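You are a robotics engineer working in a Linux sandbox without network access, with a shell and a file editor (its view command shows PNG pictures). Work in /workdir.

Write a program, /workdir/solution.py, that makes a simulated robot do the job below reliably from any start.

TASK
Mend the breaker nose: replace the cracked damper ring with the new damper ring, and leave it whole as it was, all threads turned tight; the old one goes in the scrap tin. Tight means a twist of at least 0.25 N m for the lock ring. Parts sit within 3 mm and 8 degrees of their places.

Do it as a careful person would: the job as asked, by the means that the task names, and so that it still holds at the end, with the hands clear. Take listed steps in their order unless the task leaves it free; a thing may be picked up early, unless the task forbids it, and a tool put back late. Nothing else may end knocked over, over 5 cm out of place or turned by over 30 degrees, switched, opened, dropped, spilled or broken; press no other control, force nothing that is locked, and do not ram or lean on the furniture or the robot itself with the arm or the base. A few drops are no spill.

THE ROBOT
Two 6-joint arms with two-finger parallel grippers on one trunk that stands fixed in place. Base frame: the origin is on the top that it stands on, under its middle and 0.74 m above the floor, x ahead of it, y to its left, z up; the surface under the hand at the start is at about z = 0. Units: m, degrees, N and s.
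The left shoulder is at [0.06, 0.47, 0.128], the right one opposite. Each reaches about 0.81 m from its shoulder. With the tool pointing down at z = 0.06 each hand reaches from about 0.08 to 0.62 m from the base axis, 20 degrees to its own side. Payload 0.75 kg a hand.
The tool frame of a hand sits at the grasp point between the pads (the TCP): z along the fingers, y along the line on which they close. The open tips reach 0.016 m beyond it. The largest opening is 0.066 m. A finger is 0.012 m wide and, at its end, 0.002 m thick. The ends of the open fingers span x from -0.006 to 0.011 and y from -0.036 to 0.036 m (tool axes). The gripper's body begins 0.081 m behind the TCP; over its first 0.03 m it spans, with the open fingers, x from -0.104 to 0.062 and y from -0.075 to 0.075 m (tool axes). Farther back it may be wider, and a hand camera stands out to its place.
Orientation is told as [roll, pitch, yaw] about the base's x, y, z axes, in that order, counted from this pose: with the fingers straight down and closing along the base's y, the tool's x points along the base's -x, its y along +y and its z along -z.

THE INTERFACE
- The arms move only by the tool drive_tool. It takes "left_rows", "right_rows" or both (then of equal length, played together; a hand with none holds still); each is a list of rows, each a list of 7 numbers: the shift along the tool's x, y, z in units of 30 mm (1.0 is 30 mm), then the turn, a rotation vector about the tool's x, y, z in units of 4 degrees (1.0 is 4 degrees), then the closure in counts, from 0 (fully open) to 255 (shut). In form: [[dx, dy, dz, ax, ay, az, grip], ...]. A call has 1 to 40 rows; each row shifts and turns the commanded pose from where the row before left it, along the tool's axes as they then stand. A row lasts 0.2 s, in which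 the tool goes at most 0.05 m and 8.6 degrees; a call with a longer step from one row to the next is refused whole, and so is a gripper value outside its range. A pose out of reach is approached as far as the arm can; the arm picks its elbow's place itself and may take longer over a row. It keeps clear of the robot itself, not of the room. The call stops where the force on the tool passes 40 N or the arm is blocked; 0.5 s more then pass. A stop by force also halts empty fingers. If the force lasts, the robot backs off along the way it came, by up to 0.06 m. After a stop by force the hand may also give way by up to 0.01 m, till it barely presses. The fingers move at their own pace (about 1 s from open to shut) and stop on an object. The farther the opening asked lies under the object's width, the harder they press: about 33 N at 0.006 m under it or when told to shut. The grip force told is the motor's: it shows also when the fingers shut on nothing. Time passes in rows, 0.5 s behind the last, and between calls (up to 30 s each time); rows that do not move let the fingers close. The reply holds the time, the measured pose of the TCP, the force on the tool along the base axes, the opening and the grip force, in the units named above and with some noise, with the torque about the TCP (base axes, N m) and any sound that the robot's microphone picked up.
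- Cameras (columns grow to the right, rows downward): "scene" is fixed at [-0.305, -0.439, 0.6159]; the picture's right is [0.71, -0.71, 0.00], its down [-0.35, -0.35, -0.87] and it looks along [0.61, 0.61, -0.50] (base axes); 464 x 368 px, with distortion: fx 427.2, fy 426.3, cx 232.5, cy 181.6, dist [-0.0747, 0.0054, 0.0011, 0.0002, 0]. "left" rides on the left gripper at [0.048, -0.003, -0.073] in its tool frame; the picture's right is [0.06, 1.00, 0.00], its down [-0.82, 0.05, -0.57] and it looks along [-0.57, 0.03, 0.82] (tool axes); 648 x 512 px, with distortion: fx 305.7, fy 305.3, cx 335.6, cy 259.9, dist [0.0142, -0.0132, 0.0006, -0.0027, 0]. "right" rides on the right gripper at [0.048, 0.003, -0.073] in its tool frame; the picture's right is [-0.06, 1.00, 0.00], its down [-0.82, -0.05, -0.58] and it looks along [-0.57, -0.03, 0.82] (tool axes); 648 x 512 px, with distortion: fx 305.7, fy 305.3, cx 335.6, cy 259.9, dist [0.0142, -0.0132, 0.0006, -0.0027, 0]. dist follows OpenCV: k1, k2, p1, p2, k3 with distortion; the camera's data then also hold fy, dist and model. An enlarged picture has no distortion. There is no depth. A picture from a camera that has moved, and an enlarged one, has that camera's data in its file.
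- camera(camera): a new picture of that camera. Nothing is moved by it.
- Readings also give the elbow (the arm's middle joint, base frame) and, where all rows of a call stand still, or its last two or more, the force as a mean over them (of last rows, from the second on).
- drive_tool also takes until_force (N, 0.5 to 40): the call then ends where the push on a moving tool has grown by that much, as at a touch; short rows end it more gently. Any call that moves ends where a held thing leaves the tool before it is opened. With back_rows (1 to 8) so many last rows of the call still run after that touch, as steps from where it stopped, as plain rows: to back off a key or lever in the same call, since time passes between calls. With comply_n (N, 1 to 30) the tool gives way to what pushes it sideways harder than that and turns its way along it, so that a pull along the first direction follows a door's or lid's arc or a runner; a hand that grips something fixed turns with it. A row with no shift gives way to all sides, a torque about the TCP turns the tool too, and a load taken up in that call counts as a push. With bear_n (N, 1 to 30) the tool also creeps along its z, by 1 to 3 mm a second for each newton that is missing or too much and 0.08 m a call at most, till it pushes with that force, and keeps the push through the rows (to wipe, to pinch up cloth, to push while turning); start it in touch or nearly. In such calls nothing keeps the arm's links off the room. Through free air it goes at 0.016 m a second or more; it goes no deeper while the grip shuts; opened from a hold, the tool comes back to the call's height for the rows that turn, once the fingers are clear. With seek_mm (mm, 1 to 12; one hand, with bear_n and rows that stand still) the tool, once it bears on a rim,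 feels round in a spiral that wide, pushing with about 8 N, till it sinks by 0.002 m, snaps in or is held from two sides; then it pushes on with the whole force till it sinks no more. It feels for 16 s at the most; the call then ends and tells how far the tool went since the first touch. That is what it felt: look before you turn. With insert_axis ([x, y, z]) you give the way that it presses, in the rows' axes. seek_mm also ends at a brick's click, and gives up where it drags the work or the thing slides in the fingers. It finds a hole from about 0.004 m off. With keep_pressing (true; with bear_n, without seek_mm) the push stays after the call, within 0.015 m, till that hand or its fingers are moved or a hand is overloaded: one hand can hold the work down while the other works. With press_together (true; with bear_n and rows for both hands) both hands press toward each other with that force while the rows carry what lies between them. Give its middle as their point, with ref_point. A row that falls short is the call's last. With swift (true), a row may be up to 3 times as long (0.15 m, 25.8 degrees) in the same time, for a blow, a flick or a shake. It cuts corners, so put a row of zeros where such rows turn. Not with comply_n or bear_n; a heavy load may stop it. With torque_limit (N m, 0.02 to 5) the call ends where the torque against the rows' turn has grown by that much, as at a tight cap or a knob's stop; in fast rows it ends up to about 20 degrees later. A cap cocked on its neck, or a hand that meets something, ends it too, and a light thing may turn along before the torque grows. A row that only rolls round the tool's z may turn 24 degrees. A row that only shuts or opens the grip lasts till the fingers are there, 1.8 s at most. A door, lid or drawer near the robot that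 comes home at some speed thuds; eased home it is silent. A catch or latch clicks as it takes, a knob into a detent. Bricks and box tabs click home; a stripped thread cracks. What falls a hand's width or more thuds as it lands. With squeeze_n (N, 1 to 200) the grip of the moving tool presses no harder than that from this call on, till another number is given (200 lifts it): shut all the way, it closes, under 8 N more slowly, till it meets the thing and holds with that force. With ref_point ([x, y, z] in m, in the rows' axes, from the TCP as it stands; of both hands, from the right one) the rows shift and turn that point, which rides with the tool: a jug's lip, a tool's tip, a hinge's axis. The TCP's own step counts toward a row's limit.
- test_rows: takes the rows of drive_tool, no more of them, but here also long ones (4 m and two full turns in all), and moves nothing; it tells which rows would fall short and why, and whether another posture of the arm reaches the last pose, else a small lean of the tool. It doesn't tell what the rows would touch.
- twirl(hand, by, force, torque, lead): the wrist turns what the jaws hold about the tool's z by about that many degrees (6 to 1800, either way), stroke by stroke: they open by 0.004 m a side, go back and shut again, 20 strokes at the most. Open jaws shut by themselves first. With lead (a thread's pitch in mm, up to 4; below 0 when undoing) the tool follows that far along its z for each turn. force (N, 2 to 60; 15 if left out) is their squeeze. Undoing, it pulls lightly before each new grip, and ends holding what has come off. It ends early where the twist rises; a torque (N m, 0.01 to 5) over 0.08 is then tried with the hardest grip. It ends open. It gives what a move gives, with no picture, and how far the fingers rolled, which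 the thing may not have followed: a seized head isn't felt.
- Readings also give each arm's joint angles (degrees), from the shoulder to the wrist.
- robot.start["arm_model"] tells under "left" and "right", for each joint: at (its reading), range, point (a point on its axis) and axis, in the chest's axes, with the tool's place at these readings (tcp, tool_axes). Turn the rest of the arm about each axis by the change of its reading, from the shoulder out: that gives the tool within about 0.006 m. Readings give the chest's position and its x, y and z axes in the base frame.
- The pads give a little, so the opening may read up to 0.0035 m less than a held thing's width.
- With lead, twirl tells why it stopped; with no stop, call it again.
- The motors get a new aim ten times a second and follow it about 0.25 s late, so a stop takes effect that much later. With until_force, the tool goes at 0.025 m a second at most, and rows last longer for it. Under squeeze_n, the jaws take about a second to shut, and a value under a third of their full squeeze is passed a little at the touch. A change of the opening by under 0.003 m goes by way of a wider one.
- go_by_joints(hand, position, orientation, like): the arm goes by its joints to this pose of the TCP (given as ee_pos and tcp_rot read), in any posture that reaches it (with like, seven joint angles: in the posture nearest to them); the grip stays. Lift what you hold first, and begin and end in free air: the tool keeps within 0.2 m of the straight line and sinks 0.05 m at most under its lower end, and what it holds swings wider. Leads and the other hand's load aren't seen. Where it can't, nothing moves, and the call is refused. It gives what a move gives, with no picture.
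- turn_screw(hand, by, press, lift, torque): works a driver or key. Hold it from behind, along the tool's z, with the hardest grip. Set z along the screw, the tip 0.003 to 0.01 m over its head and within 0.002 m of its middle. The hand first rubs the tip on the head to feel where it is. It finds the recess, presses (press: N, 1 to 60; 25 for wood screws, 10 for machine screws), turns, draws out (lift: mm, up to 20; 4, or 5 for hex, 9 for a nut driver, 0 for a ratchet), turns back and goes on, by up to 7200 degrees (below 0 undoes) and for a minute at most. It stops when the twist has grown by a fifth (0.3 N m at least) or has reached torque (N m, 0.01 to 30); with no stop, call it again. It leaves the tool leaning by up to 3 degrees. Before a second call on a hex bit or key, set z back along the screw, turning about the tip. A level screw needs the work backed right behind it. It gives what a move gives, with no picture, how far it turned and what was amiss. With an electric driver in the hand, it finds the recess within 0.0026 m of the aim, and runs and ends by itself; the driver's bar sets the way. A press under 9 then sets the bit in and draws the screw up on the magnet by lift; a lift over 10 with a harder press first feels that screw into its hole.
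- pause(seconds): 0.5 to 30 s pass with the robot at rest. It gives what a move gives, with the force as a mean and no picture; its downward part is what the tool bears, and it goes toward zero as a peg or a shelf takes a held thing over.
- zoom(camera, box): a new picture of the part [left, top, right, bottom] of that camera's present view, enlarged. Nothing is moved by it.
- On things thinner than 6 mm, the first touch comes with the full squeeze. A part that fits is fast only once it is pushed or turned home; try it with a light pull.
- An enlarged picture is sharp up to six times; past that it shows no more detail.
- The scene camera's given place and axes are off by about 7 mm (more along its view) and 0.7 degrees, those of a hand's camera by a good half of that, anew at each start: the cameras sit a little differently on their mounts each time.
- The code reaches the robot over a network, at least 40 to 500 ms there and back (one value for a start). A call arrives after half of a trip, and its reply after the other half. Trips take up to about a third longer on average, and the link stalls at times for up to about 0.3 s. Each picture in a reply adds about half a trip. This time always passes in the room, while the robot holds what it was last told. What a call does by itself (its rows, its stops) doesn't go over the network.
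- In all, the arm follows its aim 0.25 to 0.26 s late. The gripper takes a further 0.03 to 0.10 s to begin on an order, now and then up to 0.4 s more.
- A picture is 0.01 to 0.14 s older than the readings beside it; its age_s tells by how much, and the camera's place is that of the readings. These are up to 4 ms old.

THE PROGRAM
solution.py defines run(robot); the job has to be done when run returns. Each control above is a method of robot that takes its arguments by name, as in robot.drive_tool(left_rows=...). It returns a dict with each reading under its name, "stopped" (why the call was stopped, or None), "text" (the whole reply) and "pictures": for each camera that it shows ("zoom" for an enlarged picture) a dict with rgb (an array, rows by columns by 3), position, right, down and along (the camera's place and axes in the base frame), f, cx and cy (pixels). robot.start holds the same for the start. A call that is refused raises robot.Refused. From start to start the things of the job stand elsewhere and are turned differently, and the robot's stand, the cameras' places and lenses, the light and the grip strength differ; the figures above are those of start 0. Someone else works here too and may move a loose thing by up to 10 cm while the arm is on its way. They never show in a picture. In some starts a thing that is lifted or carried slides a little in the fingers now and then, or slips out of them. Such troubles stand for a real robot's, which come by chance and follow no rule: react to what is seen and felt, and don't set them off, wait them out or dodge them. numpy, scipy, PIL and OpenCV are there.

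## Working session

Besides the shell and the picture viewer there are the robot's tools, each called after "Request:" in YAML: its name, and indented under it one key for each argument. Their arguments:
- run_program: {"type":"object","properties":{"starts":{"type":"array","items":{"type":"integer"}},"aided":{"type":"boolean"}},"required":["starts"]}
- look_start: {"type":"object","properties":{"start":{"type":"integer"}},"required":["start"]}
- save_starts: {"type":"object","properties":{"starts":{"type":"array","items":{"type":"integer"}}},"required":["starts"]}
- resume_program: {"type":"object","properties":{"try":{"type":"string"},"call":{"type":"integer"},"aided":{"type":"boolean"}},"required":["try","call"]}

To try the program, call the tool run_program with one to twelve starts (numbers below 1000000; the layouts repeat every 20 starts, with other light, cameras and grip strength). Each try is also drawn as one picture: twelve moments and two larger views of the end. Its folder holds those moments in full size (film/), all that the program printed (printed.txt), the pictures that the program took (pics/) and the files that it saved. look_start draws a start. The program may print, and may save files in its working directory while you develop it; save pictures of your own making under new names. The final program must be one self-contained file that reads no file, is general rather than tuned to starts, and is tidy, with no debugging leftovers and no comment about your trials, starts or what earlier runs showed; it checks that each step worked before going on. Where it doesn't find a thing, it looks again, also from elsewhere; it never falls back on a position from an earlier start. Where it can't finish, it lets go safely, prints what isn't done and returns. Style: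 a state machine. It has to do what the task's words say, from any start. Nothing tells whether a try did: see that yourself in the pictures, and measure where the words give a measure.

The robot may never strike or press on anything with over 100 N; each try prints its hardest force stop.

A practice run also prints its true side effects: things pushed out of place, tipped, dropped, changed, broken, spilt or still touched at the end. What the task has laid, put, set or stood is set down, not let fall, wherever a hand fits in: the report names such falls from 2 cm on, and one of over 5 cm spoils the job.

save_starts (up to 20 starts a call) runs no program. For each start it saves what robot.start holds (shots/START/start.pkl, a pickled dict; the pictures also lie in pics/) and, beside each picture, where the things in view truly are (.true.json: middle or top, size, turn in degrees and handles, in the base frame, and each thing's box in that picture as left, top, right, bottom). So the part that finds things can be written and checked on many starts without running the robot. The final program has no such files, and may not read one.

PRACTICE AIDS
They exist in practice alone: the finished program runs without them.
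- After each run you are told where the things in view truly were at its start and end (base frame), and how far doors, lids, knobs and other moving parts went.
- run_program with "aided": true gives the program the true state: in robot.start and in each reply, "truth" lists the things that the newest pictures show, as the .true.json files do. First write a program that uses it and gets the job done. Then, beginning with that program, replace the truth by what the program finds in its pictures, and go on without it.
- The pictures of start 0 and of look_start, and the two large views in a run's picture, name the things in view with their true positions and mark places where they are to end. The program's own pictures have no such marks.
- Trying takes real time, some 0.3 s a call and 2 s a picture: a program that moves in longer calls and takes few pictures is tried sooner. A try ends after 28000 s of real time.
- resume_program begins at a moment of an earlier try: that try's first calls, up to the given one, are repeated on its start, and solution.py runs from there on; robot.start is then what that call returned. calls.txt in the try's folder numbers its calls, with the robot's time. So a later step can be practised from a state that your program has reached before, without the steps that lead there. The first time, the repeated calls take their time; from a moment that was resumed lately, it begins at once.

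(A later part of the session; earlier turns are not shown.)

```bash
cd /workdir && cat src/80_job.py
```

```text
# ---------------------------------------------------------------- the job

State = Enum("State", "SURVEY CHART CHOOSE UNSCREW TAKE_OFF PUT_DOWN SEARCH PICK_UP SLIDE_ON SCREW "
                      "INSPECT RECOVER GIVE_UP WITHDRAW DONE")
CARRY, POISE = 175 * MM, 161 * MM
FROM_MAST = 175 * MM
PAD = 1.5 * MM
PITCH = 1.5 * MM
THREAD = 3 * 360 * DEG
STROKE = 300 * DEG
TIGHT, WELL_TIGHT = 0.36, 0.44  # N m as read: the twist asked for, the wrist's friction and a margin
MOST_STEPS, MOST_TROUBLES = 160, 14


class Job:
    """The state machine. Each state is a method of its name, which returns the next state."""

    def __init__(self, robot):
        self.robot = robot
        self.bench = Bench()
        self.arms = [Arm(robot, side) for side in ("left", "right")]
        self.arm = self.arms[1]
        self.views = {}
        self.part = None
        self.held = None  # the held part's pose in the tool's frame
        self.lean = 0.0  # how the hand leans when the held part is level
        self.proud = 0.0  # how far the top part sits above its seat
        self.undone = 0.0  # how far the lock ring is turned back
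        self.tight = True
        self.liked_yaw = {}
        self.steps = self.troubles = 0

    def run(self):
        state = State.SURVEY
        while state != State.DONE:
            state = self.step(state)
        for lack in self.lacks():
            print("Not done:", lack)

    def step(self, state):
        self.steps += 1
        ending = state in (State.GIVE_UP, State.WITHDRAW)
        if not ending and (self.steps > MOST_STEPS or self.troubles > MOST_TROUBLES):
            return State.GIVE_UP
        try:
            return getattr(self, state.name.lower())()
        except (Trouble, self.robot.Refused) as trouble:
            print(f"{state.name}: {trouble}")
            self.troubles += 1
            return State(state.value + 1) if ending else State.RECOVER

    def lacks(self):
        if not self.bench.scrapped:
            yield f"the {OLD.name} is not in the scrap tin"
        yield from (f"the {part.name} is not on the nose" for part in WHOLE if part not in self.bench.stack)
        if not self.tight:
            yield f"the {LOCK.name} is not tight"

    # Moving

    def aloft(self, tool):
        """The pose above this one at which the hand and its load pass over the spindle."""
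        lowest = (tool @ self.held)[2, 3] if self.held is not None else tool[2, 3] - TIP
        return self.arm.within_reach(raised(tool, max(0, CARRY - lowest)))

    def off_mast(self, tool):
        """That pose, shifted till the hand can roll without meeting the robot's mast."""
        if self.bench.mast is None:
            return tool
        away = (tool[:3, 3] - self.bench.mast) * [1, 1, 0]
        return pose(away * max(0, FROM_MAST / norm(away) - 1)) @ tool

    def travel(self, tool):
        """Goes up, and across to above that pose."""
        route = [self.arm.tool]
        for point in map(self.aloft, (route[0], self.off_mast(route[0]), self.off_mast(tool), tool)):
            way = gap(point, route[-1])
            if norm(way[:3]) > 7 * MM or norm(way[3:]) > 4 * DEG:
                route.append(point)
        if route[1:]:
            self.arm.move(*route[1:])

    def rest(self):
        self.travel(self.arm.post(68, 0.33, 0.3))
        self.travel(self.arm.post(25, 0.33, 0.32))

    def use(self, arm):
        if arm is not self.arm:
            self.rest()
            self.arm = arm
            self.travel(arm.post(68, 0.33, 0.3))

    def at_nose(self, height, roll=0.0):
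        """The hand's pose with its fingertips at that height on the spindle."""
        return hand_at(self.bench.nose + height * UP, self.arm.outward(self.bench.nose) + roll)

    def placing(self, tool, place):
        """That pose of the hand, shifted so that the held part's foot is at the place."""
        return pose(place - (tool @ self.held)[:3, 3]) @ tool

    def press(self, tool, distance):
        """Commands the hand that far up or down along the pose's upright; tells how far it went."""
        before = self.arm.tool[2, 3]
        self.arm.glide(raised(tool, before + distance - tool[2, 3]))
        return (self.arm.tool[2, 3] - before) * np.sign(distance)

    # Gripping

    def straddle(self, tool):
        """Brings the open fingers round the part, lining them up just above it."""
        arm, part = self.arm, self.part
        over = raised(tool, part.height - part.pinch + 12 * MM)
        above = arm.tool[2, 3] - over[2, 3]
        if above > 30 * MM:
            arm.glide(over, 10 * MM)
        if above > -8 * MM:
            if not arm.settle(raised(over, arm.tool[2, 3] - over[2, 3]), 3.5 * MM, 6 * MM):
                raise Trouble(f"the fingers did not settle over the {part.name}")
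            arm.glide(raised(tool, 2 * MM), 8 * MM)
        if not (arm.settle(tool, 1.1 * MM, 1.4 * MM, 4) or arm.settle(tool, 1.8 * MM, 2 * MM)):
            raise Trouble(f"the fingers did not settle round the {part.name}")

    def pinch(self, shut=False):
        """Grips the part. Unless shut, the fingers stop short of the spindle if the part slips out."""
        self.arm.grip(0 if shut else 2 * self.part.bore)
        if not self.grips():
            raise Trouble(f"the fingers missed the {self.part.name}")

    def grips(self):
        return self.arm.squeeze > 8 and abs(self.arm.opening + 1.3 * MM - 2 * self.part.radius) < 2.5 * MM

    @property
    def holding(self):
        return self.held is not None and self.grips()

    def let_go(self):
        self.arm.grip(open_for(self.part))
        self.held, self.lean = None, 0.0

    @property
    def foot(self):
        return (self.arm.tool @ self.held)[2, 3]

    @property
    def seat(self):
        """The height at which the part's foot rests on the spindle."""
        turns = np.clip(self.undone, 0, THREAD) / (360 * DEG)
        return self.part.seat + (PITCH * turns if self.part == LOCK else 0)

    def take_hold(self, roll=0.0, shut=False):
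        """Grips the top part on the spindle, with the wrist at that roll; returns the hand's pose."""
        arm, part = self.arm, self.part
        tool = self.at_nose(self.seat + self.proud + part.pinch, roll) @ pose([0 if shut else -PAD, 0, 0])
        if norm(gap(tool, arm.tool)[:3]) < 12 * MM:
            self.let_go()
            arm.move(raised(tool, 2 * MM))
        else:
            arm.spread(open_for(part))
            self.travel(tool)
        self.sight()
        self.straddle(tool)
        self.pinch(shut)
        return tool

    def draw_off(self):
        """Lifts the held part along the spindle, if it is there, till it is clear."""
        arm, nose = self.arm, self.bench.nose
        for height in (SHAFT_TOP + 6 * MM, CARRY):
            if norm((arm.tips - nose)[:2]) < 25 * MM and self.foot < height - 5 * MM:
                arm.glide(arm.within_reach(self.placing(hand_at(nose, arm.yaw), nose + height * UP)), 5 * MM)
        if not self.grips():
            raise Trouble(f"the {self.part.name} slipped")

    # Looking

    def look(self):
        """A picture from the working hand; it also tells how the held part lies in the fingers."""
        arm, part, view = self.arm, self.part, self.arm.look()
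        if self.held is not None:
            if not self.grips():
                raise Trouble(f"the {part.name} slipped")
            body = drum(part.radius + MM, 0, part.height)
            centred = arm.tool @ pose(self.held[:3, 3] * [1, 0, 1], hand_at(0 * UP, 0, self.lean)[:3, :3].T)
            view.cover(body, centred, 0)
            fit = fit_part(view, part, centred, [3 * MM, 0.3 * MM, 3.3 * MM, 0.2 * DEG, 3 * DEG])
            self.held = inverse(arm.tool) @ (fit.frame if fit.share > 0.5 else centred)
            cover_fingers(view, arm.tool, arm.opening)
            view.cover(body, arm.tool @ self.held)
        return view

    def sight(self):
        """A picture by which the arm, if the jig shows well, corrects where it takes itself to be."""
        view = self.look()
        fit = fit_jig(view, self.bench.jig, self.bench.drums)
        if fit.share > 0.8 and fit.count > 90:
            self.arm.learn(view, fit, self.bench.jig)
        return view

    def seen_on_spindle(self):
        """Looks from above whether the part is on the spindle, and notes if it is clearly too high."""
        self.travel(self.at_nose(CARRY, (0, 0, 50, -50)[self.troubles % 4] * DEG))
        foot = find_on_spindle(self.sight(), self.part, self.bench.jig)
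        self.proud = foot - self.seat if foot and foot > self.seat + 4.5 * MM else 0.0
        return foot is not None

    # Deciding

    @property
    def goal(self):
        """Where the part belongs; None stands for the spindle, here and below."""
        return self.bench.tin[:3, 3] if self.part == OLD else None

    def carrier(self, place):
        """The arm to take the part at that place: if possible upright, and one that also reaches its goal."""
        def drawbacks(arm):
            return (*(not self.serves(arm, end) for end in ends),
                    max(arm.distance(self.bench.nose if end is None else end) for end in ends))

        ends = place, self.goal
        arms = [arm for arm in self.arms if self.serves(arm, place, ANY_LEAN)]
        if not arms:
            self.bench.loose.pop(self.part)
            raise Trouble(f"no hand gets at the {self.part.name}")
        return min(arms, key=drawbacks)

    def serves(self, arm, place, leans=UPRIGHT):
        """Whether the arm can take or leave the part at that place."""
        nose, part = self.bench.nose, self.part
        if place is not None:
            return self.bench.best_grasp(arm, part, place, leans).room > 0
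        foot = SHAFT_TOP + 6 * MM if part == OLD else POISE + 10 * MM
        return (arm is min(self.arms, key=lambda other: other.distance(nose))
                or arm.reaches(hand_at(nose + (foot + part.pinch) * UP, arm.outward(nose))))

    def removal(self):
        """The state that gets the top part off the spindle."""
        return State.UNSCREW if self.part == LOCK and self.undone < THREAD else State.TAKE_OFF

    def delivery(self):
        """The state that brings the held part on."""
        stack = self.bench.stack + [self.part]
        due = stack == WHOLE[:len(stack)] and not self.lean
        return State.SLIDE_ON if due and self.serves(self.arm, None) else State.PUT_DOWN

    # States

    def survey(self):
        """An arm finds the jig, learns its own errors by it from all round, and looks over the table."""
        arm, bench = self.arms[len(self.views)], self.bench
        arm.spread(WIDEST)
        self.use(arm)
        for swing, roll in np.roll([(68, 0), (57, 0), (79, 0), (68, -30)], -self.troubles, 0):
            self.travel(arm.post(swing, 0.32, 0.28, roll))
            arm.forget()
            views = [arm.look(find_mount=True)]
            fit = find_jig(views[0], blue_places(views[0]), bench.drums)
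            if fit:
                break
        else:
            raise Trouble("the jig was not seen")
        if not self.views:
            bench.jig = level(fit.frame[:3, 3] * [1, 1, 0], bearing(fit.frame[:, 0]))
        arm.learn(views[0], fit, bench.jig)
        for back, height, roll in [(60, 220, 0), (30, 200, -150), (0, 190, -65)]:
            way = turn(arm.outward(bench.nose) * UP)[:, 0]
            self.travel(pose(-back * MM * way) @ self.at_nose(height * MM, arm.inward * roll * DEG))
            views.append(arm.look())
            fit = find_jig(views[-1], [bench.jig], bench.drums)
            if not fit:
                raise Trouble("the jig was lost from sight")
            arm.learn(views[-1], fit, bench.jig)
        for swing, roll in [(76, -75), (50, -20)]:
            self.travel(arm.post(swing, 0.33, 0.29, roll))
            views.append(arm.look())
        self.views[arm.side] = views
        return State.SURVEY if len(self.views) < len(self.arms) else State.CHART

    def chart(self):
        bench, views = self.bench, sum(self.views.values(), [])
        self.views = {}
        if not bench.spot_tin(views):
            raise Trouble("the scrap tin was not seen")
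        bench.mast = np.mean([arm.bias[6:9] for arm in self.arms], 0)
        for view in views:
            bench.chart(view)
        for view in views:
            if bench.find(view, NEW):
                break
        return State.CHOOSE

    def choose(self):
        """Picks the next step from where the parts are."""
        bench, stack = self.bench, self.bench.stack
        if stack != WHOLE[:len(stack)]:
            self.part = stack[-1]
            self.use(self.carrier(None))
            return self.removal()
        if stack[-1:] == [LOCK] and not self.tight:
            self.part = LOCK
            self.use(self.carrier(None))
            return State.SCREW
        if not bench.scrapped:
            self.part = OLD
        elif stack != WHOLE:
            self.part = WHOLE[len(stack)]
        else:
            return State.WITHDRAW
        if self.part not in bench.loose:
            return State.SEARCH
        self.use(self.carrier(bench.loose[self.part]))
        return State.PICK_UP

    def unscrew(self):
        self.take_hold(-STROKE / 2, shut=True)
        self.tight = False
        self.undone += self.arm.roll(STROKE, 15 * DEG)
        return self.removal()

    def take_off(self):
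        arm, part, bench = self.arm, self.part, self.bench
        tool = self.take_hold()
        held = inverse(arm.tool) @ level(bench.nose + (self.seat + self.proud) * UP, arm.yaw)
        start = arm.tool[2, 3]
        for pull in (15, 21, 27, 33) if part == CAP else (15, 21):
            arm.glide(raised(tool, pull * MM))
            if arm.tool[2, 3] > start + 4.5 * MM:
                break
        else:
            arm.glide(tool)
            if part == LOCK:
                self.undone = THREAD - DEG
            raise Trouble(f"the {part.name} does not come off")
        self.held, self.proud = held, 0.0
        bench.stack.pop()
        self.draw_off()
        return self.delivery()

    def put_down(self):
        """Sets the held part down: the old ring in the tin, any other on a free spot."""
        arm, part = self.arm, self.part
        if not self.serves(arm, self.goal):
            self.set_down(*self.over_free_spot(self.arms))
        elif part == OLD and not self.lean:
            self.set_down(*self.over_tin())
            self.over_tin()
        else:
            self.set_down(*self.over_free_spot([arm]))
        return State.CHOOSE

    def set_down(self, place, tool):
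        """Lowers the held part till it touches there, lets go, and looks where it lies."""
        arm, part, bench = self.arm, self.part, self.bench
        arm.move(self.placing(tool, place + HOVER * UP))
        if not bench.vacant(self.look(), part, place):
            raise Trouble(f"the place for the {part.name} has changed")
        tool = self.placing(tool, place)
        arm.glide(raised(tool, 6 * MM), 8 * MM)
        for _ in range(4):
            stalled = self.press(tool, -7 * MM) < 3.5 * MM
            if self.foot < place[2] + (3 * MM if stalled else 0):
                break
        if self.foot > place[2] + 6 * MM:
            raise Trouble(f"the {part.name} met something on its way down")
        self.let_go()
        self.liked_yaw[part] = arm.yaw
        arm.glide(raised(tool, HOVER), 10 * MM)
        bench.find(self.look(), part, place)

    def over_tin(self):
        """Follows the tin till it shows right below; returns its middle and the hand's pose there."""
        bench = self.bench
        for aside in (0, -25, 30, -50, 0):
            place = bench.tin[:3, 3] + TIN_FLOOR * UP
            tool, _, room = bench.best_grasp(self.arm, OLD, place)
            if room < 0:
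                raise Trouble("the hand does not get into the tin")
            self.travel(raised(tool, 0.19) @ pose([-aside * MM, 0, 0]))
            seen = bench.spot_tin([self.look()], around(place, 0.14), 0.5)
            if seen and norm((bench.tin[:3, 3] - place)[:2]) < 12 * MM:
                return bench.tin[:3, 3] + TIN_FLOOR * UP, tool
        raise Trouble("the scrap tin was not seen")

    def over_free_spot(self, arms):
        """Goes to a spot within reach of these arms that shows free; returns it and the hand's pose."""
        bench, part = self.bench, self.part
        for _ in range(5):
            place = bench.free_spot(part, {(self.arm, self.lean), *((arm, 0.0) for arm in arms)})
            tool = bench.best_grasp(self.arm, part, place, [self.lean]).tool
            self.travel(tool)
            if bench.vacant(self.look(), part, place):
                return place, tool
        raise Trouble(f"there is no free place for the {part.name}")

    def search(self):
        """Looks over the whole table for the part, with one hand after the other."""
        for arm in sorted(self.arms, key=lambda other: other is not self.arm):
            self.use(arm)
            for post in [None, (68, 0.33, 0.29, 0), (50, 0.33, 0.29, -20), (76, 0.33, 0.29, -75),
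                         (70, 0.4, 0.26, -150), (72, 0.44, 0.22, 80), (60, 0.46, 0.22, -60)]:
                self.travel(arm.post(*post) if post else arm.tool)
                if self.bench.find(self.look(), self.part):
                    return State.CHOOSE
        raise Trouble(f"the {self.part.name} was not seen")

    def pick_up(self):
        """Closes in on a loose part, looking again at each height, as it may have been moved."""
        arm, part, bench = self.arm, self.part, self.bench
        first = bench.loose[part]
        grasp = bench.best_grasp(arm, part, first, ANY_LEAN, self.liked_yaw.pop(part, None))
        if grasp.room <= 0:
            return State.CHOOSE
        arm.spread(open_for(part))
        self.travel(grasp.tool)
        for hovering in (False, True):
            if not bench.find(self.look(), part, first) and hovering:
                del bench.loose[part]
                self.liked_yaw[part] = arm.yaw + 100 * DEG
                return State.SEARCH
            if norm(bench.loose[part] - first) > 12 * MM:
                return State.CHOOSE
            tool = pose(bench.loose[part] - first) @ grasp.tool @ pose([-PAD, 0, 0])
            if not hovering:
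                arm.move(raised(tool, HOVER))
        self.straddle(tool)
        self.pinch()
        self.held, self.lean = inverse(arm.tool) @ level(bench.loose.pop(part), arm.yaw), grasp.lean
        arm.glide(raised(tool, HOVER), 10 * MM)
        return self.delivery()

    def slide_on(self):
        """Lines the held part up over the spindle, and lowers it to its seat."""
        arm, part, bench = self.arm, self.part, self.bench
        if part == LOCK:
            self.undone = THREAD
        self.travel(self.at_nose(0))
        for attempt, offset in enumerate([(0, 0), (0, 0), (1, 0), (-1, 0), (0, 1), (0, -1)]):
            self.sight()
            over = self.placing(self.at_nose(0), bench.nose + np.r_[offset, 0] * 1.2 * MM + POISE * UP)
            arm.settle(arm.within_reach(over), 0.7 * MM, 4 * MM, 6)
            if self.lower(over):
                break
            if attempt and self.foot < self.seat + 10 * MM:
                self.let_go()
                raise Trouble(f"the {part.name} stops short of its seat and is gripped anew")
            self.draw_off()
        else:
            raise Trouble(f"the {part.name} does not go onto the spindle")
        self.let_go()
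        bench.stack.append(part)
        arm.glide(self.aloft(self.at_nose(0)), 10 * MM)
        return State.INSPECT

    def lower(self, tool):
        """Feels the held part down the spindle, pressing lightly; tells whether it reached its seat."""
        stalls = 0
        while stalls < 2:
            on_shaft = self.foot < SHAFT_TOP - 4 * MM
            depth = max(self.foot - self.seat + 4 * MM, 7 * MM) if on_shaft else 9 * MM
            if self.part == CAP and self.foot < SPINDLE_TOP - 5 * MM:
                depth = (13 + 6 * stalls) * MM
            stalls = stalls + 1 if self.press(tool, -depth) < 1.5 * MM else 0
            if self.foot < self.seat + 0.7 * MM:
                return True
        return self.foot < self.seat + 2.5 * MM

    def screw(self):
        """One stroke of the lock ring. Where the twist rises, it goes on till two readings say tight."""
        arm = self.arm
        self.press(self.take_hold(STROKE / 2, shut=True), -6 * MM)
        self.undone += arm.roll(-STROKE, (15 if self.undone > 1.3 * STROKE else 8) * DEG, torque_limit=0.15)
        if "torque" not in str(arm.reply["stopped"]) and self.undone > -THREAD:
            return State.SCREW
        if not -THREAD < self.undone < 400 * DEG:
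            self.undone = max(self.undone, 0)
            return State.UNSCREW
        twists = [0, 0]
        while len(twists) < 12 and twists[-2] < WELL_TIGHT:
            arm.roll(-2.5 * DEG, 3 * DEG)
            twists = sorted([*twists, arm.twist])
        self.let_go()
        if twists[-2] < TIGHT:
            raise Trouble("the lock ring is not tight yet")
        self.tight, self.undone = True, 0.0
        return State.INSPECT

    def inspect(self):
        """Looks whether the top part has come to its seat; if not, it is taken off to go on anew."""
        return self.removal() if self.seen_on_spindle() and self.proud else State.CHOOSE

    def recover(self):
        """Gets the hand clear, and finds out where the part in hand has got to."""
        if self.bench.mast is None:
            return State.SURVEY
        if self.holding:
            self.draw_off()
            return self.delivery()
        self.let_go()
        self.arm.glide(self.aloft(self.arm.tool), 10 * MM)
        if self.part in self.bench.stack or self.part in self.bench.loose or not self.seen_on_spindle():
            return State.CHOOSE
        self.bench.stack.append(self.part)
        return self.removal()

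    def give_up(self):
        """Sets down what the hand holds: on the table, or else on the spindle."""
        if self.holding:
            try:
                self.draw_off()
                self.set_down(*self.over_free_spot([self.arm]))
            except Trouble:
                if self.holding:
                    self.slide_on()
        return State.WITHDRAW

    def withdraw(self):
        self.arm.grip(WIDEST)
        self.held = None
        self.rest()
        return State.DONE


def run(robot):
    Job(robot).run()
```

```bash
cd /workdir && cat src/00_head.py src/10_geometry.py src/70_bench.py src/50_parts.py; cat dev/j.py; cat dev/resume.txt; ls runs | tail -15
```

```text
"""Mends the breaker nose: swaps its cracked damper ring for the new one.

Lengths are in metres and angles in radians. Poses are 4 x 4 matrices in the base frame.
"""
from collections import namedtuple
from enum import Enum

import cv2
import numpy as np
from scipy.spatial.transform import Rotation

MM = 1e-3
DEG = np.pi / 180


class Trouble(Exception):
    """A step did not work."""
# ---------------------------------------------------------------- geometry

UP = np.array([0.0, 0.0, 1.0])
FINGERS_DOWN = np.diag([-1.0, 1.0, -1.0])
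norm = np.linalg.norm
inverse = np.linalg.inv


def turn(vector):
    return cv2.Rodrigues(np.array(vector, float))[0]


def pose(position, rotation=np.eye(3)):
    frame = np.eye(4)
    frame[:3, :3], frame[:3, 3] = rotation, position
    return frame


def carried(frame, points):
    return points @ frame[:3, :3].T + frame[:3, 3]


def raised(frame, height):
    return pose(height * UP) @ frame


def nudged(frame, step, pivot=None):
    """The frame shifted by step[:3] and turned by step[3:] about the pivot (else its origin)."""
    pivot = frame[:3, 3] if pivot is None else pivot
    return pose(pivot + step[:3], turn(step[3:6])) @ pose(-pivot) @ frame


def gap(goal, frame):
    """The step that nudges the frame onto the goal."""
    rotation = Rotation.from_matrix(goal[:3, :3] @ frame[:3, :3].T)
    return np.r_[goal[:3, 3] - frame[:3, 3], rotation.as_rotvec()]


def wrapped(angle):
    return (angle + np.pi) % (2 * np.pi) - np.pi


def bearing(vector):
    return np.arctan2(vector[1], vector[0])


def slopes(function, x):
    """The function's value and its Jacobian at x."""
    value = function(x)
    return value, np.array([(function(x + 1e-6 * e) - value) / 1e-6 for e in np.eye(len(x))]).T


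def level(position, yaw=0.0):
    return pose(position, turn(yaw * UP))
# ---------------------------------------------------------------- what stands on the bench

WHOLE = [NEW, COLLAR, SLEEVE, LOCK, CAP]
PLATE_HALF = np.array([56, 62]) * MM
MAST_DRUMS = np.array([(52, 0, 58), (40, 58, 104)]) * MM
HOVER = 45 * MM
UPRIGHT, ANY_LEAN = [0.0], np.array([0, 15, -15, 28, -28]) * DEG
Grasp = namedtuple("Grasp", "tool lean room")


def open_for(part):
    return min(2 * part.radius + 14 * MM, WIDEST)


def underside(opening):
    """Points on the hand's fingers, camera and body, in the tool's frame."""
    def slab(back, front, half, rise):
        return np.array([(x, y, 16 - rise) for x in np.linspace(back, front, int(front - back) // 8 + 2)
                         for y in np.linspace(-half, half, int(half) // 4 + 2)]) * MM

    half = opening / 2 / MM
    return np.vstack([slab(-3, 9, half + 2, 0), slab(-9, 12, half + 9, 15), slab(-14, 15, half + 16, 31),
                      slab(-27, 18, half + 42, 60), slab(30, 68, 22, 72), slab(-104, 62, 75, 97)])


class Bench:
    """What is known of the jig, the tin, the parts and the free table round them."""

    def __init__(self):
        self.jig = self.tin = self.mast = None
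        self.stack = [OLD, COLLAR, SLEEVE, LOCK, CAP]
        self.loose = {}
        self.wood = np.zeros(TABLE.shape[:2], bool)
        self.known = np.zeros_like(self.wood)
        self.from_tall = None

    @property
    def nose(self):
        return self.jig[:3, 3]

    @property
    def drums(self):
        return [(part.radius + MM, part.seat, part.seat + part.height) for part in self.stack]

    @property
    def scrapped(self):
        return OLD in self.loose and self.in_tin(self.loose[OLD])

    def in_tin(self, position):
        return outside_box(position, self.tin, TIN_HALF) < -15 * MM

    def from_mast(self, points):
        """How far points lie from the axis of the robot's mast, which leans back."""
        x, y, z = np.moveaxis(points - self.mast, -1, 0)
        return np.hypot(np.maximum(x + 0.15 * np.maximum(z - 75 * MM, 0), 0), y)

    def cover_nose(self, view):
        for radius, foot, top in [*JIG_DRUMS, *self.drums]:
            if view.shows(view.pixels(drum(radius, foot, top), self.jig)).any():
                view.cover(drum(radius + MM, foot, top), self.jig)

    def chart(self, view):
        """Charts the bare table that the picture shows. Whatever is unknown and big is taken to be tall."""
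        self.cover_nose(view)
        tints, shown = from_above(view, 0)
        eye = view.camera[:3, 3]
        self.wood |= blurred(wooden(tints) & shown & around(eye, 1.4 * eye[2]), 3 * MM) > 0.7
        self.known |= (self.wood | around(self.mast, 60 * MM)
                       | (outside_box(TABLE, self.jig, PLATE_HALF) < 15 * MM)
                       | (outside_box(TABLE, self.tin, TIN_HALF) < 15 * MM))
        unknown = depth_in(~self.known)
        self.from_tall = depth_in(unknown < 32 * MM) - np.maximum(unknown, 32 * MM)

    def find(self, view, part, near=None):
        """Looks for a loose part in the picture, and notes its place if it shows."""
        self.chart(view)
        region, expected = self.from_tall > 0, np.zeros_like(self.wood)
        if near is not None:
            region, expected = region & around(near, 0.14), around(near, 7 * MM)
        for floor, within in [(0.0, ~self.in_tin(TABLE)), (TIN_FLOOR, self.in_tin(TABLE))]:
            place = find_part(view, part, region & within, floor, expected)
            if place is not None:
                self.loose[part] = place
                return True
        return False

    def spot_tin(self, views, region=True, least=0.72):
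        """Looks for the tin in the pictures, and notes its pose if it shows that clearly."""
        for view in views:
            self.cover_nose(view)
        trials = [find_tin(view, region & ~around(self.nose, 0.1)) for view in views]
        tin, clearness = max(trials, key=lambda trial: trial[1])
        if clearness > least:
            self.tin = tin
        return clearness > least

    def vacant(self, view, part, place):
        """Whether bare table, or the tin's floor, still shows round the place. If not, that is charted."""
        self.cover_nose(view)
        tints, shown = from_above(view, place[2])
        if self.in_tin(place):
            strange = (tints[..., RED] + tints[..., YELLOW] > -0.12) & self.in_tin(TABLE)
        else:
            strange = ~wooden(tints) & around(place, part.radius + 15 * MM)
        strange = blurred(shown & strange, 3 * MM) > 0.7
        if strange.sum() > 40:
            self.wood &= ~strange
        return strange.sum() <= 40

    def clearance(self, points, part):
        """How far the points keep from all things but that part."""
        z = points[:, 2]
        posts = [(self.nose, radius, top) for radius, _, top in [*JIG_DRUMS, *self.drums]]
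        posts += [(self.mast, radius, top) for radius, _, top in MAST_DRUMS]
        posts += [(place, other.radius, other.height) for other, place in self.loose.items() if other != part]
        gaps = [np.maximum(norm((points - place)[:, :2], axis=1) - radius, z - top)
                for place, radius, top in posts]
        return np.min([*gaps, np.maximum(outside_box(points, self.jig, PLATE_HALF), z - 12 * MM),
                       np.maximum(abs(outside_box(points, self.tin, TIN_HALF - MM)) - 2 * MM, z - TIN_RIM),
                       at_cells(self.from_tall, points) + 0.4 * z, self.from_mast(points) - 22 * MM])

    def best_grasp(self, arm, part, place, leans=UPRIGHT, liked_yaw=None):
        """The hand's pose at a part lying there, with the first lean that keeps clear of other things."""
        outward = arm.outward(place)
        liked_yaw = outward if liked_yaw is None else liked_yaw
        shape, best = underside(open_for(part)), Grasp(None, 0, -1)
        for lean in leans:
            trials = []
            for yaw in [liked_yaw, *(outward + np.arange(-150, 151, 10) * DEG)]:
                tool = hand_at(place + part.pinch * UP, yaw, lean)
                wrist = carried(tool, -0.17 * UP)
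                forearm = np.linspace(wrist, arm.shoulder + wrist * UP, 25)
                room = min(self.clearance(carried(tool, shape), part), self.from_mast(forearm).min() - 65 * MM)
                trials.append((min(room, 20 * MM) - 2 * MM * abs(wrapped(yaw - liked_yaw)), room, tool))
            for _, room, tool in sorted(trials, key=lambda trial: -trial[0])[:10]:
                if room > best.room and arm.reaches(tool) and arm.reaches(raised(tool, HOVER)):
                    best = Grasp(tool, lean, room)
                    break
            if best.room > (8 if lean else 2) * MM:
                break
        return best

    def free_spot(self, part, hands):
        """A place on the bare table, near the nose, that these hands (arm and lean) get at."""
        room = [depth_in(self.wood) - part.radius - 4 * MM, outside_box(TABLE, self.tin, TIN_HALF) - 37 * MM,
                self.from_tall - 47 * MM, self.from_mast(TABLE) - 122 * MM]
        room += [norm((TABLE - place)[..., :2], axis=2) - part.radius - other.radius - 24 * MM
                 for other, place in self.loose.items()]
        cost = norm((TABLE - self.nose)[..., :2], axis=2)
        for arm in {arm for arm, _ in hands}:
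            cost += 0.8 * np.maximum(abs(arm.distance(TABLE) - 0.39), 0.05)
        for spare in (18 * MM, 6 * MM):
            for place in peaks((np.min(room, 0) > spare) / cost, 60, 12 * MM):
                if all(self.best_grasp(arm, part, place, [lean]).room > spare for arm, lean in hands):
                    return place
        raise Trouble(f"there is no free place for the {part.name}")
# ---------------------------------------------------------------- the parts in a picture

# All parts are tubes; a part's frame lies in the middle of its foot. The seat is the foot's
# height on the spindle, and the pinch is how far above the foot the fingertips hold it. The hue
# tells how much redder and yellower than the table it is, and by how much that may vary.
Part = namedtuple("Part", "name radius bore height seat pinch hue")
CAP = Part("dust cap", *np.array([16.8, 9.8, 21, 134, 8]) * MM, (0.7, -0.2, 0.2))
LOCK = Part("lock ring", *np.array([19, 12.35, 12, 121, 4]) * MM, (-0.16, -0.26, 0.11))
SLEEVE = Part("grip sleeve", *np.array([25.8, 12.5, 32, 89, 14]) * MM, (-0.17, -0.28, 0.11))
COLLAR = Part("thrust collar", *np.array([21, 12.35, 9, 80, 3]) * MM, (0.02, 0.44, 0.2))
OLD = Part("cracked damper ring", *np.array([22, 12.45, 14, 66, 4]) * MM, (0.08, -0.03, 0.11))
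NEW = OLD._replace(name="new damper ring", hue=(0.43, 0.37, 0.18))
BEVEL = 0.8 * MM


def tube_outline(part, eye):
    """The edges of a part that show from an eye above it; a wall seen edge-on has only one."""
    def arc(radius, z, least, most):
        rim = circle(radius, z, 48)
        toward = eye[:2] - rim[:, :2]
        front = (toward * rim[:, :2]).sum(1) / norm(toward, axis=1) / radius
        return rim[(front >= least) & (front <= most)]

    def radius_at_brim(rim):
        return norm(rim[:, :2] + (eye[:2] - rim[:, :2]) * (brim - BEVEL) / eye[2], axis=1)

    brim, blur = part.height - BEVEL, 0.013 * norm(eye)
    foot, floor = arc(part.radius, BEVEL, 0.2, 2), circle(part.bore, BEVEL, 48)
    return np.vstack([arc(part.radius, brim, -2, 0), arc(part.radius - 0.7 * BEVEL, part.height, 0.5, 2),
                      arc(part.bore, brim, 0.4, 2), arc(part.bore + BEVEL, part.height, -2, 0),
                      foot[radius_at_brim(foot) > part.radius + blur],
                      floor[radius_at_brim(floor) < part.bore - blur]])


def likely_shifts(view, outline, frame, shifts, count):
    """Those of the shifts that lay the outline best on edges, kept apart from each other."""
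    across = cross_directions(view, outline, frame)[2]
    logs = np.log(view.smooth + 15)
    pixels = view.pixels(outline[:, PLACE] + shifts[:, None], frame)
    step = norm(sample(logs, pixels + 1.5 * across) - sample(logs, pixels - 1.5 * across), axis=2)
    score = np.minimum(step, 0.35).mean(1)
    for _ in range(count):
        best = shifts[score.argmax()]
        score[norm(shifts - best, axis=1) < 2.5 * MM] = 0
        yield best


def fit_part(view, part, guess, spread):
    """The part's pose as this picture shows it."""
    def outline_at(frame):
        return tube_outline(part, view.eye(frame))

    steps = [np.arange(-int(2.5 * wide / step), int(2.5 * wide / step) + 1) * step
             for wide, step in zip(spread, (0.8 * MM, 0.8 * MM, 2 * MM))]
    shifts = np.array(np.meshgrid(*steps)).reshape(3, -1).T
    fits = [fit_outline(view, outline_at, guess, [*spread, 1e-4], (3, 2, 2), part.pinch * UP, [*shift, 0, 0, 0])
            for shift in likely_shifts(view, tube_outline(part, view.eye(guess)), guess, shifts, 4)]
    return max(fits, key=hit_count)


def likeness(tints, part):
    """How well tints match the part's hue. The brass of the collar pales where it glares."""
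    glare = np.clip((tints[..., LIGHT] - 0.25) / 0.2, 0, 1) * (part == COLLAR)
    return np.exp(-0.5 * (norm(tints[..., :2] - part.hue[:2], axis=-1) / part.hue[2] / (1 + glare)) ** 2)


def looks_like(view, part, frame):
    """Whether the part's top shows at that pose, in the part's colour."""
    pixels = view.pixels(circle((part.radius + part.bore) / 2, part.height, 36)[:, PLACE], frame)
    return np.mean(view.shows(pixels) & (likeness(sample(view.tints, pixels[None]), part) > 0.5)) > 0.5


def roundness(tints, radii):
    """How clearly edges run along circles of these radii round each cell."""
    along_x, along_y = np.gradient(tints, axis=(0, 1))
    grain = ((along_x + 1j * along_y) ** 2).sum(2)
    grain /= abs(grain) + 0.04 ** 2
    spokes = PATCH[..., 0] + 1j * PATCH[..., 1]
    rims = sum(np.exp(-0.5 * ((abs(spokes) - radius) / MM) ** 2) for radius in radii)
    stencil = rims / rims.sum() * np.exp(2j * np.angle(spokes))
    return cv2.filter2D(grain.real, -1, stencil.real) + cv2.filter2D(grain.imag, -1, stencil.imag)


def find_part(view, part, region, floor, expected):
    """The place of the part, if it shows lying flat at that height in the region; else None.

    In the cells where it is expected, a clear shape will do without the colour.
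    """
    tints, shown = from_above(view, floor + part.height)
    face = (abs(norm(PATCH, axis=2) - (part.radius + part.bore) / 2) < 2.5 * MM).astype("f4")
    alike = cv2.filter2D(likeness(tints, part) * shown, -1, face / face.sum())
    circular = roundness(tints, (part.radius, part.bore))
    for place in peaks(circular * np.maximum(alike, expected) * region - 0.15, 3, part.radius):
        fit = fit_part(view, part, pose(place + floor * UP), [1.2 * MM, 1.2 * MM, 0.7 * MM, DEG, DEG])
        shape = (at_cells(circular, place) + fit.share) * (fit.count > 47)
        if shape > 1.15 and looks_like(view, part, fit.frame) or shape > 1.5 and at_cells(expected, place):
            return fit.frame[:3, 3]
    return None


def drum(radius, foot, top):
    return np.vstack([circle(radius, z, 24)[:, PLACE] for z in (foot, top)])


def find_on_spindle(view, part, jig):
    """The height of the part's foot, if it shows on the spindle; else None."""
    fingers, fits = view.covered, []
    for foot in np.arange(part.seat + 3 * MM, SHAFT_TOP + 14 * MM, 10 * MM):
        top = foot + part.height
        view.covered = fingers.copy()
        for radius, end in [(14 * MM, SHAFT_TOP), (10.5 * MM, SPINDLE_TOP)]:
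            if top < end:
                view.cover(drum(radius, top - 3 * MM, end), jig)
        fit = fit_part(view, part, raised(jig, foot), [0.4 * MM, 0.4 * MM, 3 * MM, DEG, DEG])
        if fit.share > 0.5 and fit.count > 15 and looks_like(view, part, fit.frame):
            fits.append(fit)
    return max(fits, key=hit_count).frame[2, 3] if fits else None
"""Development harness: logs what the job does."""
from rec import Rec
import sys,pickle,time,traceback,copy
np.set_printoptions(precision=1,suppress=True,linewidth=200)
SHORT={'dust cap':'cap','lock ring':'lock','grip sleeve':'sleeve','thrust collar':'collar','cracked damper ring':'old','new damper ring':'new','scrap tin':'tin','breaker leaflet':'leaf','extension bar':'bar'}
G={'truth':{},'notes':[]}
def note(s): G['notes'].append('%d %s'%(G['robot'].n,s));print('!!',s)
def wrap(owner,name,after):
    f=getattr(owner,name)
    def g(*a,**k):
        r=f(*a,**k);after(r,*a,**k);return r
    setattr(owner,name,g)
def after_drive(r,a,rows,**k):
    j=G['job'];n=j.bench.nose if j.bench.jig is not None else 0;R=a.reply;fr=[f.name for f in traceback.extract_stack()[:-2] if f.name not in('g','step','run','loop','<module>')][-3:]
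    ex=[l[:110] for l in R['text'].split('\n') if not l.startswith(('left','right','chest','t:','head'))]
    print(G['robot'].n,a.side[0],'/'.join(fr),len(rows),(a.tips-n)/MM,a.tool[:2,2]/DEG,'j6 %.0f w %.1f g %.0f'%(a.joints[5]/DEG,a.opening/MM,a.squeeze),np.round(R[a.side+'_force']),a.twist,
          ('foot %s'%(((a.tool@j.held)[:3,3]-n)/MM) if j.held is not None else ''),ex or '')
    if 'truth' in R: truth(R)
    for l in ex:
        if 'heard' in l and l not in('heard: pop','heard: snap'): note(l)
def truth(R):
    for t in R.get('truth') or []:
        if 'centre' in t and t['name'] in SHORT:
            k=SHORT[t['name']];c=np.r_[t['centre'][:2],t['foot_top_z'][0]]/MM;o=G['truth'].get(k)
            if k=='cap' and 'nose' not in G: G['nose']=c*[1,1,0]
            if o is None or abs(o[0]-c).max()>1.1 or abs(o[1]-t['tilt'])>1: print('   T',k,c-G.get('nose',0),'tilt',t['tilt'],'yaw',t['yaw']);G['truth'][k]=(c,t['tilt'])
wrap(core.Arm,'drive',after_drive)
wrap(core.Arm,'look',lambda r,a,**k:(print(G['robot'].n,'look'),truth(G['robot'].last),pickle.dump((G['robot'].n,r.camera,a.tool,a.opening,G['job'].bench.jig,G['job'].held,G['job'].part,list(G['job'].bench.stack)),G['views']),G['views'].flush()))
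wrap(core,'find_jig',lambda r,*a:print('   JIG',r and '%.2f %d'%(r.share,r.count)))
wrap(core,'find_on_spindle',lambda r,v,p,*a:print('   spindle',SHORT[p.name],r and round(r/MM,1)))
wrap(core,'fit_jig',lambda r,v,jig,*a:sys._getframe(2).f_code.co_name=='sight' and print('   jig %.2f'%r.share,r.count,(carried(r.frame,.15*UP)-carried(jig,.15*UP))/MM))
def after_part(r,v,p,g,s):
    if sys._getframe(2).f_code.co_name not in('find_part','find_on_spindle'):
        a=G['job'].arm;H=inverse(a.tool)@r.frame;print('   part',SHORT[p.name],'%.2f'%r.share,r.count,'tool',H[:3,3]/MM,H[:2,2]/DEG,'world',(r.frame[:3,3]-G['job'].bench.nose)/MM,looks_like(v,p,r.frame))
wrap(core,'fit_part',after_part)
wrap(core,'find_part',lambda r,v,p,*a:print('   find',SHORT[p.name],None if r is None else (r-G['job'].bench.nose)/MM))
wrap(core,'find_tin',lambda r,*a:r[1]>.5 and print('   tin %.2f'%r[1],(r[0][:3,3]-G['job'].bench.nose)/MM))
def save(job,state):
    r=job.robot;job.robot=None
    for a in job.arms:a.robot=None
    if state.name not in('SURVEY','CHART') or r.n==0: pickle.dump((r.n,job,state.name,G['truth'],G.get('nose',0)),open(f'state_{r.n}.pkl','wb'))
    job.robot=r
    for a in job.arms:a.robot=r
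def loop(job,state):
    t0=time.time();G['job']=job;G['views']=open('views.pkl','wb')
    while state!=State.DONE:
        save(job,state);print('==',job.robot.n,state.name,job.part and SHORT[job.part.name],'t %.0f real %.0f'%(job.arm.reply['t'],time.time()-t0));n=job.troubles;old=state
        try: state=job.step(state)
        except Exception: traceback.print_exc(file=sys.stdout);note('CRASH '+traceback.format_exc()[-200:]);break
        if job.troubles>n: sys.stdout.flush();note('%s %s'%(job.part and SHORT[job.part.name],open('log.txt').read().strip().split('\n')[-1][-70:]))
    return 'calls %d t %.0f real %.0f %s'%(job.robot.n,job.arm.reply['t'],time.time()-t0,G['notes'])
def run(robot):
    robot=G['robot']=Rec(robot)
    if robot.start['t']>1:
        n,job,state,G['truth'],G['nose']=pickle.load(open(open('/workdir/dev/resume.txt').read().strip(),'rb'));robot.n=n;job.robot=robot
        for a in job.arms:a.robot=robot
        return loop(job,State[state])
    truth(robot.start)
    return loop(Job(robot),State.SURVEY)
018_start55
018_start58
018_start59
019_start58
019_start60
019_start62
019_start64
019_start66
019_start69
019_start70
019_start72
019_start76
019_start77
019_start78
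019_start79cat: dev/resume.txt: No such file or directory
```

```bash
cd /workdir && cat dev/build.py dev/lg.sh dev/ln.sh; grep -n "did not settle\|Trouble\|^[A-Z_]*:" runs/019_start70/log.txt | head -20
```

```text
import glob,sys,os
def source(): return '\n\n'.join(open(f).read() for f in sorted(glob.glob('/workdir/src/*.py')))
if __name__=='__main__':
    s=source(); open('/workdir/dev/core.py','w').write(s)
    if len(sys.argv)>1:
        if sys.argv[1]!='final':
            open('/workdir/dev/exp.py','w').write('from core import *\nimport core\n'+'\n'.join(open(f).read() for f in sys.argv[1:]))
            s='''import sys; sys.path.insert(0,'/workdir/dev')
import exp
def run(robot):
    out=sys.stdout; sys.stdout=open('log.txt','w',buffering=1)
    try: r=exp.run(robot)
    finally: sys.stdout=out
    print(r)
'''
        open('/workdir/solution.py','w').write(s)
#!/bin/sh
# lg.sh run from to
sed -n "/$2/,/$3/p" /workdir/runs/$1/log.txt | sed 's/  */ /g; s/\[ /[/g; s/ \]/]/g; s/\/move//; s/take_off\///; s/put_down\///; s/straddle\///;s/_run_code\///;s/regrip_lock\///;s/\. / /g' | cut -c1-${W:-170}
#!/bin/sh
sed -n "$2p" /workdir/runs/$1/log.txt | sed "s/'stops so far: [0-9]*, the hardest at [0-9]* N',*//" | sed 's/  */ /g; s/\[ /[/g; s/ \]/]/g; s/\/move//; s/take_off\///; s/put_down\///; s/straddle\///;s/_run_code\///;s/regrip_lock\///;s/\. / /g' | cut -c1-${W:-190}
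549:SLIDE_ON: the lock ring stops short of its seat and is gripped anew
576:TAKE_OFF: the fingers did not settle round the lock ring
577:!! lock TAKE_OFF: the fingers did not settle round the lock ring
635:SCREW: the fingers did not settle round the lock ring
636:!! lock SCREW: the fingers did not settle round the lock ring
659:SCREW: the fingers did not settle round the lock ring
660:!! lock SCREW: the fingers did not settle round the lock ring
683:SCREW: the fingers did not settle round the lock ring
684:!! lock SCREW: the fingers did not settle round the lock ring
726:SCREW: the fingers did not settle round the lock ring
727:!! lock SCREW: the fingers did not settle round the lock ring
```

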